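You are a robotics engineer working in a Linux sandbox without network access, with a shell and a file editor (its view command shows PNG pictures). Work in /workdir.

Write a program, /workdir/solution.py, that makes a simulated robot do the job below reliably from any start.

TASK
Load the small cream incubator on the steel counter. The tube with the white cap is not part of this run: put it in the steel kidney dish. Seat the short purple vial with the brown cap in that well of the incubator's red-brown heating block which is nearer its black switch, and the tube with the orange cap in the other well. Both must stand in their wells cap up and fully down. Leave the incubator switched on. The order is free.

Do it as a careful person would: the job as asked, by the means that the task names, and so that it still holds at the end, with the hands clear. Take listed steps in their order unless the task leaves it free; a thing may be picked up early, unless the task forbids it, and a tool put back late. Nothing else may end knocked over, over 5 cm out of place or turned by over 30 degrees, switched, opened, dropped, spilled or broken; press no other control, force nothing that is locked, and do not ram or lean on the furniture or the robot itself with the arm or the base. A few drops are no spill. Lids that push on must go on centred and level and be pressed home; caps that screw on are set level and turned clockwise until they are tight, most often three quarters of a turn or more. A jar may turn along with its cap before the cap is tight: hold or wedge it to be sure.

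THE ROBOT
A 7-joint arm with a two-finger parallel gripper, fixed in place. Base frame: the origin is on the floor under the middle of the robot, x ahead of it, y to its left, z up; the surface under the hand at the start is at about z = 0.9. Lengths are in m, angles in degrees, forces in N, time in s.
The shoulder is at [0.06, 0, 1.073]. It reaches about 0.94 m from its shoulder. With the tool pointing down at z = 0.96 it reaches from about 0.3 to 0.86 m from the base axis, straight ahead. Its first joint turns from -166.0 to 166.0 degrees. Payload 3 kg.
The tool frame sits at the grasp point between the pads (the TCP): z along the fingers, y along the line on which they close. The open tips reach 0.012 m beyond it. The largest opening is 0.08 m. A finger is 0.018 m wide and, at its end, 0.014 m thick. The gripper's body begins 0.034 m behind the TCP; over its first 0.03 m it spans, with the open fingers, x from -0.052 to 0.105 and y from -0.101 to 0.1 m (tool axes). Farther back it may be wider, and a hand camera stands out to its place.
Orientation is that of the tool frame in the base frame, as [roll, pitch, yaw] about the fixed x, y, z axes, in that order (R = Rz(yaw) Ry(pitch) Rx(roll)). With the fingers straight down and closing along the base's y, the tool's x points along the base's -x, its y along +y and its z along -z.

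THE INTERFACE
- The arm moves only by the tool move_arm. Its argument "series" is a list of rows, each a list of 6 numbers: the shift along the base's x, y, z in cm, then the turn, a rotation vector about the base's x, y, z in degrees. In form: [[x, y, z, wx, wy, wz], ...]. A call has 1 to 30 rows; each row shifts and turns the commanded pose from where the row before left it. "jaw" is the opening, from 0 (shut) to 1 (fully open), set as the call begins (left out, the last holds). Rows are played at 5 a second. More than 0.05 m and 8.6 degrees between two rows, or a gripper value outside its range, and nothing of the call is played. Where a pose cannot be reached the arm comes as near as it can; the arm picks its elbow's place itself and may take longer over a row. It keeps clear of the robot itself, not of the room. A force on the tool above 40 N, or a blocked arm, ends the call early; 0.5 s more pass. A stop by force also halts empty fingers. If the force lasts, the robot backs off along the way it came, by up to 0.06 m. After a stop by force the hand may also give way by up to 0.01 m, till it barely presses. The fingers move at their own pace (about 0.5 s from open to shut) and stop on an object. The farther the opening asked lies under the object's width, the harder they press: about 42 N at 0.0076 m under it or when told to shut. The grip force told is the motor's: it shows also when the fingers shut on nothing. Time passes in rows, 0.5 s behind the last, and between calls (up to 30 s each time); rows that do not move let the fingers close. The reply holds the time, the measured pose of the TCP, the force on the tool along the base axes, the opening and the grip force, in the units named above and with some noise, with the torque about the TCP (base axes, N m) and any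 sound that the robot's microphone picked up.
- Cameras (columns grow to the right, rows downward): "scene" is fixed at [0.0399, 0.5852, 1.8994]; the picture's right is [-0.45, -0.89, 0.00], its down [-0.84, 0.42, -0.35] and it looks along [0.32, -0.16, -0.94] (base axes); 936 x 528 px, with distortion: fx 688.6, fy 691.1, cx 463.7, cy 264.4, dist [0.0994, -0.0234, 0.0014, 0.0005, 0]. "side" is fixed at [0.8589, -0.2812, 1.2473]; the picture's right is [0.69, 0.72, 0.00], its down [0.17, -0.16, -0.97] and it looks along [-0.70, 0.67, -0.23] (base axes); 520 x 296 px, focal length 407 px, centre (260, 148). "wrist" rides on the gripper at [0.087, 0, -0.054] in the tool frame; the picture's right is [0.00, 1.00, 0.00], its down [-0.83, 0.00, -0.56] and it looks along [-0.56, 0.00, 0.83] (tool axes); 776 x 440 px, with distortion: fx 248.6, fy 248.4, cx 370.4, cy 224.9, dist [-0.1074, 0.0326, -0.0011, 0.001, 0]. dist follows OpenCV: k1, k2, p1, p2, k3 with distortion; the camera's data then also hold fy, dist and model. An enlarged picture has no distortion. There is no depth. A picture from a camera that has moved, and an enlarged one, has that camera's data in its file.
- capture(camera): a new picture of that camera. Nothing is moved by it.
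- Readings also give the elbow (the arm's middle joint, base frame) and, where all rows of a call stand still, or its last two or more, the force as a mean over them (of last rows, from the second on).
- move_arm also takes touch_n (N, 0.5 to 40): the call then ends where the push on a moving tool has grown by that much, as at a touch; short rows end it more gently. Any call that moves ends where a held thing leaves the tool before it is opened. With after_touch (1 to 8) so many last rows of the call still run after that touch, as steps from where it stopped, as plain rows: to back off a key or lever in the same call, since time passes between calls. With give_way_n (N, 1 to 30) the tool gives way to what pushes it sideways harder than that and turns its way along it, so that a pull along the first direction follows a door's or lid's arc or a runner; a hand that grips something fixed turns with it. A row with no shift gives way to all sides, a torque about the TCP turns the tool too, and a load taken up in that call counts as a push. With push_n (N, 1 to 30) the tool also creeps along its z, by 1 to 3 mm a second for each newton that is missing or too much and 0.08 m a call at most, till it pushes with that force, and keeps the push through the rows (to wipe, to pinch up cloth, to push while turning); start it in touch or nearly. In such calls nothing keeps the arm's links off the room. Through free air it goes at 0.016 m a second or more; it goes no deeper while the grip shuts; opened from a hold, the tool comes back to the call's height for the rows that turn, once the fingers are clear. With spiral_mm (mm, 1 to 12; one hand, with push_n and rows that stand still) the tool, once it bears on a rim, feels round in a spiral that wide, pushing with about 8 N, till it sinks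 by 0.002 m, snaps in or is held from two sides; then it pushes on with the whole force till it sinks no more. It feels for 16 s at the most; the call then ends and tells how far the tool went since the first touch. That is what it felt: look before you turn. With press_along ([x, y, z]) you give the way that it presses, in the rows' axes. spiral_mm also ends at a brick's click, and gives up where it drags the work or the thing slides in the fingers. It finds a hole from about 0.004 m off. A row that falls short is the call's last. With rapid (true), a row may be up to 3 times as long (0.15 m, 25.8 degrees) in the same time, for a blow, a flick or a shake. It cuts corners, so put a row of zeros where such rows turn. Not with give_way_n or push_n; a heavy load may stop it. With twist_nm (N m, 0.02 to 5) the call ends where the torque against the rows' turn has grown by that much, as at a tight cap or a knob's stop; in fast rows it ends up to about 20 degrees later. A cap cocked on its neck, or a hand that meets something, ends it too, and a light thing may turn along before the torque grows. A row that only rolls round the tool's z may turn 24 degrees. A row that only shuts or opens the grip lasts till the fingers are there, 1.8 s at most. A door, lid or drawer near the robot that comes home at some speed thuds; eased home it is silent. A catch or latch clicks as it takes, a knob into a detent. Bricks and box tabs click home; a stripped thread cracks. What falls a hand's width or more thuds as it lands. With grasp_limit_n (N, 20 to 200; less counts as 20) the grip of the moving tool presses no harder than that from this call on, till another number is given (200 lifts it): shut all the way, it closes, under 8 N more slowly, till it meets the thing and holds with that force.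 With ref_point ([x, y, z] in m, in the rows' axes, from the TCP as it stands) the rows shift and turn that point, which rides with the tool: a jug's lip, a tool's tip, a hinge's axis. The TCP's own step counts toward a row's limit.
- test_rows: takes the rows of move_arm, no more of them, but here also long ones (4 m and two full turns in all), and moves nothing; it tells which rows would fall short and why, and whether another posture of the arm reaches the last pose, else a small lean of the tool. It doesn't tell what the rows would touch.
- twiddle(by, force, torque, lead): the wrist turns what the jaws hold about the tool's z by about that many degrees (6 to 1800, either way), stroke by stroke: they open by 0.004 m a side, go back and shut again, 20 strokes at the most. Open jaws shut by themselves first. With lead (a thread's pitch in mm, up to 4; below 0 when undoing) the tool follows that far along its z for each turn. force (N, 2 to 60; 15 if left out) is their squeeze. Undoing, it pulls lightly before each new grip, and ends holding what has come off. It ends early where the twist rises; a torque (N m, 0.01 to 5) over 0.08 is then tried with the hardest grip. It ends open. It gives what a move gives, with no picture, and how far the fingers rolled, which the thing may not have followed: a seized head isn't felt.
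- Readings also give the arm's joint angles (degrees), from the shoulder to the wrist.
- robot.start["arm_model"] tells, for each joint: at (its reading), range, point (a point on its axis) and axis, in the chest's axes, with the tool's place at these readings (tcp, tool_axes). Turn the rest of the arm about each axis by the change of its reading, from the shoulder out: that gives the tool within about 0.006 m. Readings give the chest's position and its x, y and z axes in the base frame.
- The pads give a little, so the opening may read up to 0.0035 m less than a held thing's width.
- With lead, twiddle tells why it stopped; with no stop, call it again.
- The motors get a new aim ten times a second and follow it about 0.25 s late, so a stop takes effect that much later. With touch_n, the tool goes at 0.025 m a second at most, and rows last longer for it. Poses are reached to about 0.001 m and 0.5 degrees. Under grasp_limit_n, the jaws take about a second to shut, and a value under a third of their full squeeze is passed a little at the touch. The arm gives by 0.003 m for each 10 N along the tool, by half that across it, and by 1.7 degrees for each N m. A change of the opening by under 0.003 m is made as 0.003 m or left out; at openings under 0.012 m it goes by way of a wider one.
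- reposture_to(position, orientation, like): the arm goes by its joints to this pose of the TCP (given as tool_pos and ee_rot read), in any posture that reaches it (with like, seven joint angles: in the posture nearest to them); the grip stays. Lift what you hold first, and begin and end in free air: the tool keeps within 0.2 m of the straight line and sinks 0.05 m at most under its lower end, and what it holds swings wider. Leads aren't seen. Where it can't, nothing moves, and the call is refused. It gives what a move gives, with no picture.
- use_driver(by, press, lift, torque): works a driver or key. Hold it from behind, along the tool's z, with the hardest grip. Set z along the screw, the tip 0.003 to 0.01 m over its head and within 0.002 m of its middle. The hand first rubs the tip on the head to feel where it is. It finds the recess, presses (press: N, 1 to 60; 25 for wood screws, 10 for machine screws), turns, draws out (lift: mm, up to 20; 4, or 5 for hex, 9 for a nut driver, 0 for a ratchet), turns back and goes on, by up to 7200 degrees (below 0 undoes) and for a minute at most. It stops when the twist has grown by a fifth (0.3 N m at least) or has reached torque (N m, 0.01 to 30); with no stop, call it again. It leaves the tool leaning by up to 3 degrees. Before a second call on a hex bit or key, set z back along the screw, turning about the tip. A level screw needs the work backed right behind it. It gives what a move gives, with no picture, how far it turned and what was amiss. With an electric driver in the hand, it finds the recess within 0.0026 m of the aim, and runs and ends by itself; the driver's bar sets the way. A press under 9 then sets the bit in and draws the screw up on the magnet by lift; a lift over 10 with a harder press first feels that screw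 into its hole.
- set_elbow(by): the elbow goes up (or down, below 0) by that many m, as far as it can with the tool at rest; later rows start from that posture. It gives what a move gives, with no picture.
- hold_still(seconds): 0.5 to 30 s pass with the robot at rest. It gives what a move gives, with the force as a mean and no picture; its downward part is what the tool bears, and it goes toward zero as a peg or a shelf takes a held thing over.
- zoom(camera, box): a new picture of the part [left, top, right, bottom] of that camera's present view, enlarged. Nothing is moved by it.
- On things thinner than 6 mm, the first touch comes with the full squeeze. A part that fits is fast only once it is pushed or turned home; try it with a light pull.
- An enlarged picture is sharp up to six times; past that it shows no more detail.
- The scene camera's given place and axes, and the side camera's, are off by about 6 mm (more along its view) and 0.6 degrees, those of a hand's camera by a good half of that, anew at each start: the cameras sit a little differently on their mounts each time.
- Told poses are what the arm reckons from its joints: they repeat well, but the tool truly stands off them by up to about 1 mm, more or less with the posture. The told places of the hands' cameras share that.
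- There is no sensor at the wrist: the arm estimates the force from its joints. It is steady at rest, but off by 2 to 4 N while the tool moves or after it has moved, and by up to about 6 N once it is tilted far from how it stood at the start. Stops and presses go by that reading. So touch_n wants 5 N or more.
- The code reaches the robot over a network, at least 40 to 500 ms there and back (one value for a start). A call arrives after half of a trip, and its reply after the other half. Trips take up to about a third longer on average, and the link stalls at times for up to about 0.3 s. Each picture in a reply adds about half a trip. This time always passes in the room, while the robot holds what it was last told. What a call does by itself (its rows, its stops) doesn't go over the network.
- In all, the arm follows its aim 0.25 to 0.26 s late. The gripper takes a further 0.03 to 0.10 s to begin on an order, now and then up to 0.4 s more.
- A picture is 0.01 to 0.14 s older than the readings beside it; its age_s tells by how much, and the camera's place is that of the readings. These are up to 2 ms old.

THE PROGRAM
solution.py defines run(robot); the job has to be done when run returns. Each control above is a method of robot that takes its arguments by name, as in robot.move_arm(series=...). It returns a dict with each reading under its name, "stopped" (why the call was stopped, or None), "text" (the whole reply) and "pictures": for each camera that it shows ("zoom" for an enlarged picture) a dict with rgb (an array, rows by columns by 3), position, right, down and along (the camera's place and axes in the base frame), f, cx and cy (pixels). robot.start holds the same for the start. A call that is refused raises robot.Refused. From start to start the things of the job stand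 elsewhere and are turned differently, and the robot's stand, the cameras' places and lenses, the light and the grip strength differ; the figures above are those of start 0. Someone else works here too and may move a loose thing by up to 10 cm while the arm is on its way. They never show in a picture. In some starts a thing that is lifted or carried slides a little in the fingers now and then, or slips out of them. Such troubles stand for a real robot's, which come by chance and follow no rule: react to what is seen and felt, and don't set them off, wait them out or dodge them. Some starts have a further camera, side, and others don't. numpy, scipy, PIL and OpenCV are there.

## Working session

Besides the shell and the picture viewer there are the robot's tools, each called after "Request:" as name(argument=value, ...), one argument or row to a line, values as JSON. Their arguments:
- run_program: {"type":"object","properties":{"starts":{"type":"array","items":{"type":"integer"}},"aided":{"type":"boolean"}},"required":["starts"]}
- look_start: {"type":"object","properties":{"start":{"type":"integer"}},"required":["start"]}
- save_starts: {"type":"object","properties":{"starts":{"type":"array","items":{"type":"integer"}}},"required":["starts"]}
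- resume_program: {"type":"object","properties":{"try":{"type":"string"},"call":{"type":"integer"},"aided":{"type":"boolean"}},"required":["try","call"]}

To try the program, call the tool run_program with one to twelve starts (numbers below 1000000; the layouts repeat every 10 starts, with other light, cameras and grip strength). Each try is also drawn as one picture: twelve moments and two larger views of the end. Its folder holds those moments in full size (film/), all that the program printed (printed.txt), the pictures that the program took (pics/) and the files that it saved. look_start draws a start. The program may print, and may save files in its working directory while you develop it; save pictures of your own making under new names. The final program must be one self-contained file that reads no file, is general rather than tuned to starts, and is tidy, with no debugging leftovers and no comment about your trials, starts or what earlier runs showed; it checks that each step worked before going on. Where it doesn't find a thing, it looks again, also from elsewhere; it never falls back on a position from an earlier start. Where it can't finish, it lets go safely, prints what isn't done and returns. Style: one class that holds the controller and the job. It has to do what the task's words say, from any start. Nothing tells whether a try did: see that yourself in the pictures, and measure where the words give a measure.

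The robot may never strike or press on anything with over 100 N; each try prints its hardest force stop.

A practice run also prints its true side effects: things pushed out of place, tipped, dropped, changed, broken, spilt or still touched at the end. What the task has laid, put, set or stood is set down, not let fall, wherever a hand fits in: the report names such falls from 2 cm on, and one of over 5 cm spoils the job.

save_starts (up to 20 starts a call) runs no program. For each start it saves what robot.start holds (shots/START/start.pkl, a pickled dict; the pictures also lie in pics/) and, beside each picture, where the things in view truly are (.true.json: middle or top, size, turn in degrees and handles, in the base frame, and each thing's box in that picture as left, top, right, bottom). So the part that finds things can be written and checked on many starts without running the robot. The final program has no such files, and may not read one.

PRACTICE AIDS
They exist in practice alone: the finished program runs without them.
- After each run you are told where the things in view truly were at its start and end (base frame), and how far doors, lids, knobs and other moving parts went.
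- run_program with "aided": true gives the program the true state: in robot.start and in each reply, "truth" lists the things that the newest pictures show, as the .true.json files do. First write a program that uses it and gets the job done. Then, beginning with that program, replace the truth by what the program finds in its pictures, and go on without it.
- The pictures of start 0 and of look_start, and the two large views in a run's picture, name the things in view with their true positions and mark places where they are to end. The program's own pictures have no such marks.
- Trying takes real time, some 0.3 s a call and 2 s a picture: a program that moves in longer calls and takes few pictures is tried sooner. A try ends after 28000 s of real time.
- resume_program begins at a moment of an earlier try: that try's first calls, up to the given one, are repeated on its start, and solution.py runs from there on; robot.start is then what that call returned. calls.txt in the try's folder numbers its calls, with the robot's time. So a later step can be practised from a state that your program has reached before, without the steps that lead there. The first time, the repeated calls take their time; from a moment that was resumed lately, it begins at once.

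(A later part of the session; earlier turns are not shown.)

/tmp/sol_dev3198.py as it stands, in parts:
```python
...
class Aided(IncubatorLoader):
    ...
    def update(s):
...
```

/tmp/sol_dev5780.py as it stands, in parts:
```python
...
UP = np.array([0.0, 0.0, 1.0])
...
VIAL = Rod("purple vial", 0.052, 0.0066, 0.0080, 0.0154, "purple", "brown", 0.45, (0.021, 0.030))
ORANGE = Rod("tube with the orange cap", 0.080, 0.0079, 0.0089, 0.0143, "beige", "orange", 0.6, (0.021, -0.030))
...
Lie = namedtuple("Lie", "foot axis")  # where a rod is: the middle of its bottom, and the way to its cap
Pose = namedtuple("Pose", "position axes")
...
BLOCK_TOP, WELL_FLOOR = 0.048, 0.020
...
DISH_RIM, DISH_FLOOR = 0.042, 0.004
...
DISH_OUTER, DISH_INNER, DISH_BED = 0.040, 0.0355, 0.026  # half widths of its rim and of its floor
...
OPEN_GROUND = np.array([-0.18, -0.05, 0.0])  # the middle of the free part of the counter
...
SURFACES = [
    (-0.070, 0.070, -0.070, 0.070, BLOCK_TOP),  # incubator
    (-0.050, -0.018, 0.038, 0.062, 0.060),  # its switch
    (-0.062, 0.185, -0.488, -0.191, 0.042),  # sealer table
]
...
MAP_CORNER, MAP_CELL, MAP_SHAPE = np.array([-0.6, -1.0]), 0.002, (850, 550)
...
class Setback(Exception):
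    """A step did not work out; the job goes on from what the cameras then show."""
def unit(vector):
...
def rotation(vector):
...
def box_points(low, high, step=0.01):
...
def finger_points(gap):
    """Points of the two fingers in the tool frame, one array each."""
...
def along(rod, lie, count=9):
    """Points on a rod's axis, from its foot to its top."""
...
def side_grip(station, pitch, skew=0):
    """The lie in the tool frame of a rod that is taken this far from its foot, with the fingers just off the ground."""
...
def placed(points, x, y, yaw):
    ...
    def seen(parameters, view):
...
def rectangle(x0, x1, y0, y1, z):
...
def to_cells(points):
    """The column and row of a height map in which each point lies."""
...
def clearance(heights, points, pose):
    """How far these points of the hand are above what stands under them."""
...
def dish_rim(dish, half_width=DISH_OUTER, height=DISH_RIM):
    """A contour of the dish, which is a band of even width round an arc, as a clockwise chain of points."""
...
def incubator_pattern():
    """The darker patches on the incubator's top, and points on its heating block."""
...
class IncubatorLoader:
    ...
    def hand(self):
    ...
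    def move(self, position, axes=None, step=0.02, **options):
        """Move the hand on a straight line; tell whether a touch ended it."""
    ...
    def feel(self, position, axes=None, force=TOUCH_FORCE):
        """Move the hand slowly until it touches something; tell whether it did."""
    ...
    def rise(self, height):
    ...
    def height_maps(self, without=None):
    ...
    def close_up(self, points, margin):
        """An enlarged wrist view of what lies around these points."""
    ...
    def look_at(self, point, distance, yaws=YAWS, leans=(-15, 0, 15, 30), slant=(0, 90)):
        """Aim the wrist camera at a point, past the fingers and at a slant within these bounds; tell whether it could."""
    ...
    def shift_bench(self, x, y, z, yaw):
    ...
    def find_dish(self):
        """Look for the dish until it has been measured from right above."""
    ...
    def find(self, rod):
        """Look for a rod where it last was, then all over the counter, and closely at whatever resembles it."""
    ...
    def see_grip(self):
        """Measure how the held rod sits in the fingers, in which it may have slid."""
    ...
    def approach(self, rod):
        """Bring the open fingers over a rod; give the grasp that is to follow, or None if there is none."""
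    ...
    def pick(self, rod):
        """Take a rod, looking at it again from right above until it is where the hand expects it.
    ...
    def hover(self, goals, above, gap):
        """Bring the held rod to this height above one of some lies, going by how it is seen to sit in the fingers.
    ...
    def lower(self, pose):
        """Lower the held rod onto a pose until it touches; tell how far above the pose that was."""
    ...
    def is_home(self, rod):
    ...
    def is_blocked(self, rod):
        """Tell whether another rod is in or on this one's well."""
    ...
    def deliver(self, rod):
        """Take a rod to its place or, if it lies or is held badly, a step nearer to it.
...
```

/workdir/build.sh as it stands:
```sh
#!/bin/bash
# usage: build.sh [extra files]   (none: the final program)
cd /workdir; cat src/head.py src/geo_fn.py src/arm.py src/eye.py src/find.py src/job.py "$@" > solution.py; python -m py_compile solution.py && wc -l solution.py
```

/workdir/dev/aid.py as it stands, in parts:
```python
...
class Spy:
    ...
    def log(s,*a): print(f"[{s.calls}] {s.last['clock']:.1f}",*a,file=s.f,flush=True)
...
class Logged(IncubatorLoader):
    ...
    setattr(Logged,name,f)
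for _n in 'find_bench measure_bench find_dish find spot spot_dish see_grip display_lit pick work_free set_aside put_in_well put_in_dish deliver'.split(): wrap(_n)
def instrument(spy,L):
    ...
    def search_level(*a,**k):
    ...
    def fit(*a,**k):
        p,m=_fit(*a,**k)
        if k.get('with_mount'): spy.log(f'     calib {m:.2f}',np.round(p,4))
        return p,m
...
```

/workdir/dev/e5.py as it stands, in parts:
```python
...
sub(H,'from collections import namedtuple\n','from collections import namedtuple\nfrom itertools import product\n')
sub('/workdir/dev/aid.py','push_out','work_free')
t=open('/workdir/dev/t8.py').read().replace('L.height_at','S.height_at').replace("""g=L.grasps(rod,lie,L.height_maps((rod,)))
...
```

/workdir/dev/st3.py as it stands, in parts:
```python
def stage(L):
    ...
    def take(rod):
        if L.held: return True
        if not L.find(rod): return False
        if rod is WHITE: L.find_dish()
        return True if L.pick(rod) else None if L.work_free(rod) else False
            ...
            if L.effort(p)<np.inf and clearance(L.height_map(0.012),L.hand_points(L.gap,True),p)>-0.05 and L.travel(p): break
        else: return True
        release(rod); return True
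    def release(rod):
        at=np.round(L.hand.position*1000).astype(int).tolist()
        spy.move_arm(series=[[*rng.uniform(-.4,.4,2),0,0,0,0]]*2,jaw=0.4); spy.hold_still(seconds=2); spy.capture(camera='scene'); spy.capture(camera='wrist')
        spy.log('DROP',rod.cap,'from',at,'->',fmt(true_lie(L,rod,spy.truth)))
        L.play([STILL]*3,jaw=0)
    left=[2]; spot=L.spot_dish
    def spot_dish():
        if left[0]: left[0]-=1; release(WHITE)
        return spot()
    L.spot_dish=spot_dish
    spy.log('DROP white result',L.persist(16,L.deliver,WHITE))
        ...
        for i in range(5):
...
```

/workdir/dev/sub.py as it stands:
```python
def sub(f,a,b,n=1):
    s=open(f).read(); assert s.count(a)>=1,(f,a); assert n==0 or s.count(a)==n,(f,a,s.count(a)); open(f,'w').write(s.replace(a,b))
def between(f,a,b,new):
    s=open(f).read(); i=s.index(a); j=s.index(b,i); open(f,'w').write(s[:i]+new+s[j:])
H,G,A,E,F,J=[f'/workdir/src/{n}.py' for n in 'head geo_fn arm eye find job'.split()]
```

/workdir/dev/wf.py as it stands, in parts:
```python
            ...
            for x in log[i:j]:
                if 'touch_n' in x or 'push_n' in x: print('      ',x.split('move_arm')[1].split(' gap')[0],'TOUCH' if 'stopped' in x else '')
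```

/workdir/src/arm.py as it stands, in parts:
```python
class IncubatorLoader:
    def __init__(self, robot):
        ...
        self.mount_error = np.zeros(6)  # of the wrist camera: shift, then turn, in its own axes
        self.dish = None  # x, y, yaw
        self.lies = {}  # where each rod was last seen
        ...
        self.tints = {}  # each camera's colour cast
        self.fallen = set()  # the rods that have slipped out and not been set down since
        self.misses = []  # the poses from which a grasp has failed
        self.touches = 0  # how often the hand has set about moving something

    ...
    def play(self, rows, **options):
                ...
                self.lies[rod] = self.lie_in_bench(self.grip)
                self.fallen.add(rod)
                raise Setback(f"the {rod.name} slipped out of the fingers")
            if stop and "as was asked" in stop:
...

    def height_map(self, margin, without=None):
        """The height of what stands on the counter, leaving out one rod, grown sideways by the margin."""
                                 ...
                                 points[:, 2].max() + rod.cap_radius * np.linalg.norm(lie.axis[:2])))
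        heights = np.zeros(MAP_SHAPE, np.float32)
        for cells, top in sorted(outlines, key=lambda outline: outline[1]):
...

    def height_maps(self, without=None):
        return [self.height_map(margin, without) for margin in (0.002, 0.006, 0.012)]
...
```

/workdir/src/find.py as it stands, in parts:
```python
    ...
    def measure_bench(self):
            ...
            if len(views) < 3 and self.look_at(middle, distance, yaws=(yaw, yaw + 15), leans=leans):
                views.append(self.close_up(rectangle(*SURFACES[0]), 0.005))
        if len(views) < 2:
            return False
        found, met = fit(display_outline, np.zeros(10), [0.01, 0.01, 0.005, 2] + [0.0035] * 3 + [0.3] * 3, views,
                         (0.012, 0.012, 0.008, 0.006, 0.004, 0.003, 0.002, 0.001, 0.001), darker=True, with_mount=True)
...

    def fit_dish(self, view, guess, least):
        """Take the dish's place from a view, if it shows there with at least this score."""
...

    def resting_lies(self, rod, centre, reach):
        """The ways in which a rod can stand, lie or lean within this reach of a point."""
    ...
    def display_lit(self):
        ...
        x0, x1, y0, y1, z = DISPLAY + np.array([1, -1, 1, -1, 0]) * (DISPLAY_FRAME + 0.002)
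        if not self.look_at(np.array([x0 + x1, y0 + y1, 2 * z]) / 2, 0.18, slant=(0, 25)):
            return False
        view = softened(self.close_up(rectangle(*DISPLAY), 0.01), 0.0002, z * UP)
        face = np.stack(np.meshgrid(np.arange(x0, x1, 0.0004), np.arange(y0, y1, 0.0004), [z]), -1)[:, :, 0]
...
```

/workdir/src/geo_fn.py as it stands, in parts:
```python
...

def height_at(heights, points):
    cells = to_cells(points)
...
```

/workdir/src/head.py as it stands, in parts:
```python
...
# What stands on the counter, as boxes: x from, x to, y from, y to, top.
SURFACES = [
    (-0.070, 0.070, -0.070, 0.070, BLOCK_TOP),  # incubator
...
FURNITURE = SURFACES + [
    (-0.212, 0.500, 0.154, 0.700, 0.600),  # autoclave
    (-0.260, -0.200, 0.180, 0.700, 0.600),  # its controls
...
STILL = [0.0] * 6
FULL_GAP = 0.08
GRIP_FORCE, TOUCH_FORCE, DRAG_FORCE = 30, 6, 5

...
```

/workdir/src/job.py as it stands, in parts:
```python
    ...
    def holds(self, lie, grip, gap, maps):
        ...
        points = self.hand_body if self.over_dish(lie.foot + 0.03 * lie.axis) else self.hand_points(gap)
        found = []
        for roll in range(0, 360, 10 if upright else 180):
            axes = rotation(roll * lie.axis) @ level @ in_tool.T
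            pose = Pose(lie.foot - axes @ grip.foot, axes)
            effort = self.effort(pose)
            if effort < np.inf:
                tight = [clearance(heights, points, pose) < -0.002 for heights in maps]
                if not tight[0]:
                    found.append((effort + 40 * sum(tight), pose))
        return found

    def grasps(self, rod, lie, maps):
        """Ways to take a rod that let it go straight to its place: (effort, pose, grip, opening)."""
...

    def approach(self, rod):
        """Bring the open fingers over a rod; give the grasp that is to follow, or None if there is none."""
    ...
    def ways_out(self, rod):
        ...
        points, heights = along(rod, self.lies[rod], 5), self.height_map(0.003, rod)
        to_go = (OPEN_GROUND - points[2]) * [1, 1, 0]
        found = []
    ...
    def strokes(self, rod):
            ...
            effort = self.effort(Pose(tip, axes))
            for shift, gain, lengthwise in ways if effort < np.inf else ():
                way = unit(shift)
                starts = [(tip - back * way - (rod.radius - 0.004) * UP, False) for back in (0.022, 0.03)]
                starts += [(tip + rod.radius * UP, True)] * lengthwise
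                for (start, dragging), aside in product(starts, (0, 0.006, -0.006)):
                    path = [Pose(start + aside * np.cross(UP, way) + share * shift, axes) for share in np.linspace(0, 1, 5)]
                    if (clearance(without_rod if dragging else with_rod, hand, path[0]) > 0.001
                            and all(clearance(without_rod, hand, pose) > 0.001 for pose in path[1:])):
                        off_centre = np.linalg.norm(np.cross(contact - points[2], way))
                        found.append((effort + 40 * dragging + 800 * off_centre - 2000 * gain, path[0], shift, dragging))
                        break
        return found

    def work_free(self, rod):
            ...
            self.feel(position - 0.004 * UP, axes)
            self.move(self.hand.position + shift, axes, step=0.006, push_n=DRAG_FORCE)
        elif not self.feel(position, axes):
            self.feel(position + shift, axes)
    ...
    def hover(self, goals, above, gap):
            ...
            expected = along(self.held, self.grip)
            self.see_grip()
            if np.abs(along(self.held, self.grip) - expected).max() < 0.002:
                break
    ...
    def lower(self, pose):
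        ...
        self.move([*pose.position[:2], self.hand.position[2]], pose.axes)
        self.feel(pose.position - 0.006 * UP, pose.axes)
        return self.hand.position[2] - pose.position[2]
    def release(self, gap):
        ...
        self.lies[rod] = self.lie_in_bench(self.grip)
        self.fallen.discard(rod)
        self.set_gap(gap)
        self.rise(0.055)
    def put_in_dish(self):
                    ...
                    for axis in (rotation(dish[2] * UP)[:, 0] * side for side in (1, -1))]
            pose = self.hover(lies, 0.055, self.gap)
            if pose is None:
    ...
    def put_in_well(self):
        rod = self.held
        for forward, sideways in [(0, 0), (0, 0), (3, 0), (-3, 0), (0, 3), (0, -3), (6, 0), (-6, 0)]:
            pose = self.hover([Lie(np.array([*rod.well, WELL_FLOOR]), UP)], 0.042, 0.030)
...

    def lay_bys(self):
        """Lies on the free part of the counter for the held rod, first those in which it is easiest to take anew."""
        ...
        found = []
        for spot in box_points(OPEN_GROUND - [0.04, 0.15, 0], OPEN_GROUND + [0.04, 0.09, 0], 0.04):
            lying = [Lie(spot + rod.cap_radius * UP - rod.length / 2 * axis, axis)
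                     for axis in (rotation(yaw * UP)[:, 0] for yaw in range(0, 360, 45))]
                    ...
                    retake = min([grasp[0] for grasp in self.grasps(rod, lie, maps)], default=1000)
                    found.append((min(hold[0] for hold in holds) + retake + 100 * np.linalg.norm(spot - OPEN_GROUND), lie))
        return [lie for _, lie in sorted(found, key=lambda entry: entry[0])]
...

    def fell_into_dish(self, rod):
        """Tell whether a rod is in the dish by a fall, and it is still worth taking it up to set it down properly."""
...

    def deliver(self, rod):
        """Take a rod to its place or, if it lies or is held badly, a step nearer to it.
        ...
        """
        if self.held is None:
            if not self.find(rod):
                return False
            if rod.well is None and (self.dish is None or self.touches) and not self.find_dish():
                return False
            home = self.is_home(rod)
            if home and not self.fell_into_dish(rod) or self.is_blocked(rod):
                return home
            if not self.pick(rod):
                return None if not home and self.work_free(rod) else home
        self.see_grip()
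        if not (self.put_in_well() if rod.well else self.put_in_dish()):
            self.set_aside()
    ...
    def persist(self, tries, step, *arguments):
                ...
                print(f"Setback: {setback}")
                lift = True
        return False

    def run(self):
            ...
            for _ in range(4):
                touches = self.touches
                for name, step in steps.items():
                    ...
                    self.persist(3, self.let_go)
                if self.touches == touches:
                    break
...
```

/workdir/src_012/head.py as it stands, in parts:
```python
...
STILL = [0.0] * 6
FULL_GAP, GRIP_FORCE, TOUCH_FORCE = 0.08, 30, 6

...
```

```bash
cd /workdir/dev && cat > e8.py <<'EOF'
from sub import *
# no second handling of a tube that has slipped into the dish
sub(A,'''        self.fallen = set()  # the rods that have slipped out and not been set down since
''','')
sub(A,'''                self.fallen.add(rod)
''','')
sub(J,'''        self.fallen.discard(rod)
''','')
between(J,'    def fell_into_dish','    def deliver(self','')
between(J,'''        if self.held is None:
            if not self.find(rod):''','''        self.see_grip()
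        if not (self.put''','''        if self.held is None:
            if self.tracked != self.upsets:
                self.track_incubator()
            if not self.find(rod):
                return False
            if rod.well is None and (self.dish is None or self.upsets) and not self.find_dish():
                return False
            if self.is_home(rod) or self.is_blocked(rod):
                return self.is_home(rod)
            if not self.pick(rod):
                return None if self.work_free(rod) else False
''')
sub(J,'self.hover(lies, 0.055, self.gap)','self.hover(lies, 0.049, self.gap)')
for f in (A,J): open(f,'r+').write('') ; t=open(f).read().replace('self.touches','self.upsets').replace('touches = self','upsets = self').replace('== touches','== upsets'); open(f,'w').write(t)
sub(A,'''        self.upsets = 0  # how often the hand has set about moving something
''','''        self.upsets = 0  # how often something has happened that may have moved things
        self.tracked = 0  # that count when the incubator was last measured
''')
sub(A,'''        self.dish = None''','''        self.room = np.zeros(3)  # x, y, yaw of the furniture, which stays behind if the incubator is moved
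        self.dish = None''')
sub(J,'''                lift = True
''','''                self.upsets += 1
                lift = True
''')
# furniture apart from the incubator
between(H,'SURFACES = [','    (-0.212, 0.500','''CASE, SWITCH = (-0.070, 0.070, -0.070, 0.070, BLOCK_TOP), (-0.050, -0.018, 0.038, 0.062, 0.060)
SEALER_TABLE = (-0.062, 0.185, -0.488, -0.191, 0.042)
FURNITURE = [
    SEALER_TABLE,
''')
between(A,'    def height_map(self','    def height_maps(self','''    def box_tops(self, furniture, margin=0.0):
        """The outlines of the tops of the incubator and of some furniture."""
        growth = margin * np.array([-1, 1, -1, 1, 0])
        return [*(rectangle(*(box + growth)) for box in (CASE, SWITCH)),
                *(placed(rectangle(*(box + growth)), *self.room) for box in furniture)]

    def height_map(self, margin, without=None):
        """The height of what stands on the counter, leaving out one rod, grown sideways by the margin."""
        outlines = self.box_tops(FURNITURE) + ([] if self.dish is None else [dish_rim(self.dish)])
        outlines += [rod_top(rod, lie) for rod, lie in self.lies.items() if rod not in (self.held, without)]
        size = 2 * round(margin / MAP_CELL) + 1
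        return cv2.dilate(painted(sorted(outlines, key=lambda outline: outline[0, 2])),
                          cv2.getStructuringElement(cv2.MORPH_ELLIPSE, (size, size)))

''')
sub(G,'def height_at(','''def painted(outlines):
    """A height map of level outlines, the later ones painted over the earlier ones."""
    heights = np.zeros(MAP_SHAPE, np.float32)
    for outline in outlines:
        cv2.fillPoly(heights, [to_cells(outline)], float(outline[0, 2]))
    return heights


def rod_top(rod, lie):
    """A level outline that covers a rod."""
    ends = along(rod, lie, 2)
    ring = rod.cap_radius * np.array([rotation(angle * UP)[0] for angle in range(0, 360, 30)])
    hull = cv2.convexHull(np.float32(np.vstack(ends[:, None] + ring)[:, :2]))[:, 0]
    return np.c_[hull, np.full(len(hull), ends[:, 2].max() + rod.cap_radius * np.linalg.norm(lie.axis[:2]))]


def height_at(''')
between(F,'''        heights = np.zeros(MAP_SHAPE''','    def resting_lies','''        outlines = self.box_tops([SEALER_TABLE], 0.002)
        outlines += [rectangle(x - 0.002, x + 0.002, y - 0.002, y + 0.002, WELL_FLOOR) for x, y in (VIAL.well, ORANGE.well)]
        if self.dish is not None:
            outlines += [dish_rim(self.dish, width, top) for width, top in (
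                (DISH_OUTER - 0.004, DISH_RIM), (DISH_INNER - 0.007, DISH_RIM / 2), (DISH_BED - 0.003, DISH_FLOOR))]
        return painted(outlines)

''')
sub(F,'rectangle(*SURFACES[0])','rectangle(*CASE)')
sub(F,'[0.01, 0.01, 0.005, 2]','[0.01, 0.01, 0.0004, 2]')
sub(F,'''    def fit_dish(self''','''    def track_incubator(self):
        """Look down on the incubator, and move the bench frame after it if it has shifted; tell whether it was seen."""
        middle = np.array([-0.015, -0.01, BLOCK_TOP])
        if not self.look_at(middle, 0.2, slant=(0, 25)):
            return False
        view = self.close_up(middle[None], 0.12)
        score, (x, y, yaw) = search_level(view, middle, 0.2, *incubator_pattern())
        (x, y, _, yaw), met = fit(display_outline, [x, y, 0, (yaw + 180) % 360 - 180], [0.003, 0.003, 0.0001, 3], [view],
                                  (0.006, 0.004, 0.003, 0.002, 0.001, 0.001), darker=True)
        if score < 1.1 or met < 0.45:
            return False
        self.tracked = self.upsets
        if np.hypot(x, y) > 0.002 or abs(yaw) > 1.5:
            shift, turn = np.array([x, y, 0]), rotation(yaw * UP)
            self.shift_bench(x, y, 0, yaw)
            self.room = (self.room - shift) @ turn - yaw * UP
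            self.dish = None if self.dish is None else (self.dish - shift) @ turn - yaw * UP
            self.lies.update({rod: Lie((lie.foot - shift) @ turn, lie.axis @ turn)
                              for rod, lie in self.lies.items() if np.abs(lie.foot[:2]).max() > CASE[1]})
        return True

    def fit_dish(self''')
sub(F,'''        if not self.look_at(np.array([x0 + x1, y0 + y1, 2 * z]) / 2, 0.18, slant=(0, 25)):
            return False
''','''        if not self.track_incubator():
            raise Setback("the incubator's display is not in sight")
''')
sub(J,'to_go = (OPEN_GROUND - points[2])','to_go = (placed(OPEN_GROUND, *self.room) - points[2])')
sub(J,'''        for spot in box_points(OPEN_GROUND - [0.04, 0.15, 0], OPEN_GROUND + [0.04, 0.09, 0], 0.04):
''','''        for offset in box_points((-0.04, -0.15, 0), (0.04, 0.09, 0), 0.04):
            spot = placed(OPEN_GROUND + offset, *self.room)
''')
sub(J,'np.linalg.norm(spot - OPEN_GROUND)','np.linalg.norm(offset)')
between(J,'''        for forward, sideways in [''','    def lay_bys','''        for count, (forward, sideways) in enumerate([(0, 0), (0, 0), (3, 0), (-3, 0), (0, 3), (0, -3), (6, 0), (-6, 0)]):
            if count == 1:
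                self.track_incubator()
            pose = self.hover([Lie(np.array([*rod.well, WELL_FLOOR]), UP)], 0.042, 0.030)
            if pose is None:
                return False
            side = pose.axes[:, 1]
            nudge = 0.001 * (forward * np.cross(side, UP) + sideways * side)
            height = self.lower(Pose(pose.position + nudge, pose.axes))
            if -0.007 < height < 0.014:
                self.release(0.032)
                return True
            self.rise(0.042 - height)
        return False

''')
sub(J,'self.feel(pose.position - 0.006 * UP, pose.axes)','self.feel(pose.position - 0.009 * UP, pose.axes)')
# skewed grasps need room for the rod to turn and the fingers to close
between(J,'''        found = []
        for share, side, pitch''','    def approach(self','''        found = []
        for share, side, pitch in product((0.15, 0.3, 0.5, 0.7, 0.85), (0, 180), (-40, -20, 0, 20, 40)):
            grip = side_grip(share * rod.length, side + pitch)
            shut = np.vstack([*finger_points(2 * rod.radius), along(rod, grip, 17)])
            for skew, gap, penalty in approaches:
                holds = self.holds(lie, side_grip(share * rod.length, side + pitch, skew), gap, maps)
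                found += [(effort + penalty + 100 * abs(share - 0.5), pose, grip, gap) for effort, pose in holds
                          if not skew or clearance(maps[1], shut, pose) > -0.002]
        return found

''')
between(J,'''            for shift, gain, lengthwise in ways''','''        return found

    def work_free''','''            for shift, gain, lengthwise in ways if effort < np.inf else ():
                way, lowered = unit(shift), tip - (rod.radius - 0.004) * UP
                lines = [(lowered - back * way, shift + (back - 0.015) * way, False) for back in (0.022, 0.03)]
                if lengthwise and axes[2, 2] < -0.999:
                    lines.append((tip + rod.radius * UP, shift, True))
                for (start, stroke, dragging), aside in product(lines, (0, 0.006, -0.006)):
                    path = [Pose(start + aside * np.cross(UP, way) + share * stroke, axes) for share in np.linspace(0, 1, 7)]
                    if (clearance(without_rod if dragging else with_rod, hand, path[0]) > 0.001
                            and all(clearance(without_rod, hand, pose) > 0.001 + 0.003 * dragging for pose in path)):
                        off_centre = np.linalg.norm(np.cross(contact - points[2], way))
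                        found.append((effort + 20 * dragging + 800 * off_centre - 2000 * gain, path[0], stroke, dragging))
                        break
''')
sub(J,'''            self.move(self.hand.position + shift, axes, step=0.006, push_n=DRAG_FORCE)
''','''            self.rise(-0.0018)
            self.move(self.hand.position + shift, axes, step=0.006)
''')
sub(H,'''FULL_GAP = 0.08
GRIP_FORCE, TOUCH_FORCE, DRAG_FORCE = 30, 6, 5''','FULL_GAP, GRIP_FORCE, TOUCH_FORCE = 0.08, 30, 6')
sub('/workdir/dev/aid.py','find_dish find spot','track_incubator find_dish find spot')
sub('/workdir/dev/aid.py',"        if k.get('with_mount'): spy","        if a[0] is display_outline: spy")
sub('/workdir/dev/wf.py',"'push_n' in x","(' {} ' in x and 'touch_n' in ''.join(log[i:log.index(x)]))")
sub('/workdir/dev/st3.py',"        if not L.find(rod): return False","        L.track_incubator()\n        if not L.find(rod): return False")
sub('/workdir/dev/st3.py',"left=[2]","left=[1]")
EOF
python e8.py && cd .. && ./build.sh dev/aid.py dev/st3.py && grep -n "SURFACES\|touches" src/*.py
```

```text
1406 solution.py
src/arm.py:66:        """Move the hand slowly until it touches something; tell whether it did."""
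src/job.py:181:        """Lower the held rod onto a pose until it touches; tell how far above the pose that was."""
```

```bash
cd /workdir && ls && cat build.sh && wc -l src/*.py dev/*.py && ls runs | tail -5
```

```text
__pycache__
build.sh
dev
pics
runs
shots
solution.py
src
src_010
src_012
start0
v
#!/bin/bash
# usage: build.sh [extra files]   (none: the final program)
cd /workdir; cat src/head.py src/geo_fn.py src/arm.py src/eye.py src/find.py src/job.py "$@" > solution.py; python -m py_compile solution.py && wc -l solution.py
   199 src/arm.py
    59 src/eye.py
   217 src/find.py
   322 src/geo_fn.py
   137 src/head.py
   365 src/job.py
    72 dev/aid.py
    14 dev/c1.py
    22 dev/c2.py
    20 dev/c3.py
    21 dev/c4.py
    65 dev/data.py
    22 dev/e1.py
    42 dev/e2.py
    32 dev/e3.py
    45 dev/e4.py
   295 dev/e5.py
   107 dev/e6.py
    42 dev/e7.py
   172 dev/e8.py
  1241 dev/final_015.py
    31 dev/geo.py
    12 dev/inc.py
    68 dev/lib.py
     8 dev/m1.py
    13 dev/m10.py
    16 dev/m2.py
    11 dev/m3.py
    27 dev/m4.py
     9 dev/m5.py
    13 dev/m6.py
    13 dev/m8.py
    11 dev/m9.py
    16 dev/mont.py
     8 dev/mv.py
     6 dev/pv.py
    14 dev/st1.py
    13 dev/st2.py
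    35 dev/st3.py
     5 dev/sub.py
    10 dev/t1.py
    16 dev/t10.py
     9 dev/t1b.py
    19 dev/t2.py
    27 dev/t3.py
    17 dev/t4.py
     7 dev/t5.py
    16 dev/t6.py
    24 dev/t7.py
    31 dev/t8.py
    28 dev/t9.py
    11 dev/truths.py
    11 dev/wf.py
  4066 total
018_start59
019_start60
019_start62
019_start65
019_start67
```

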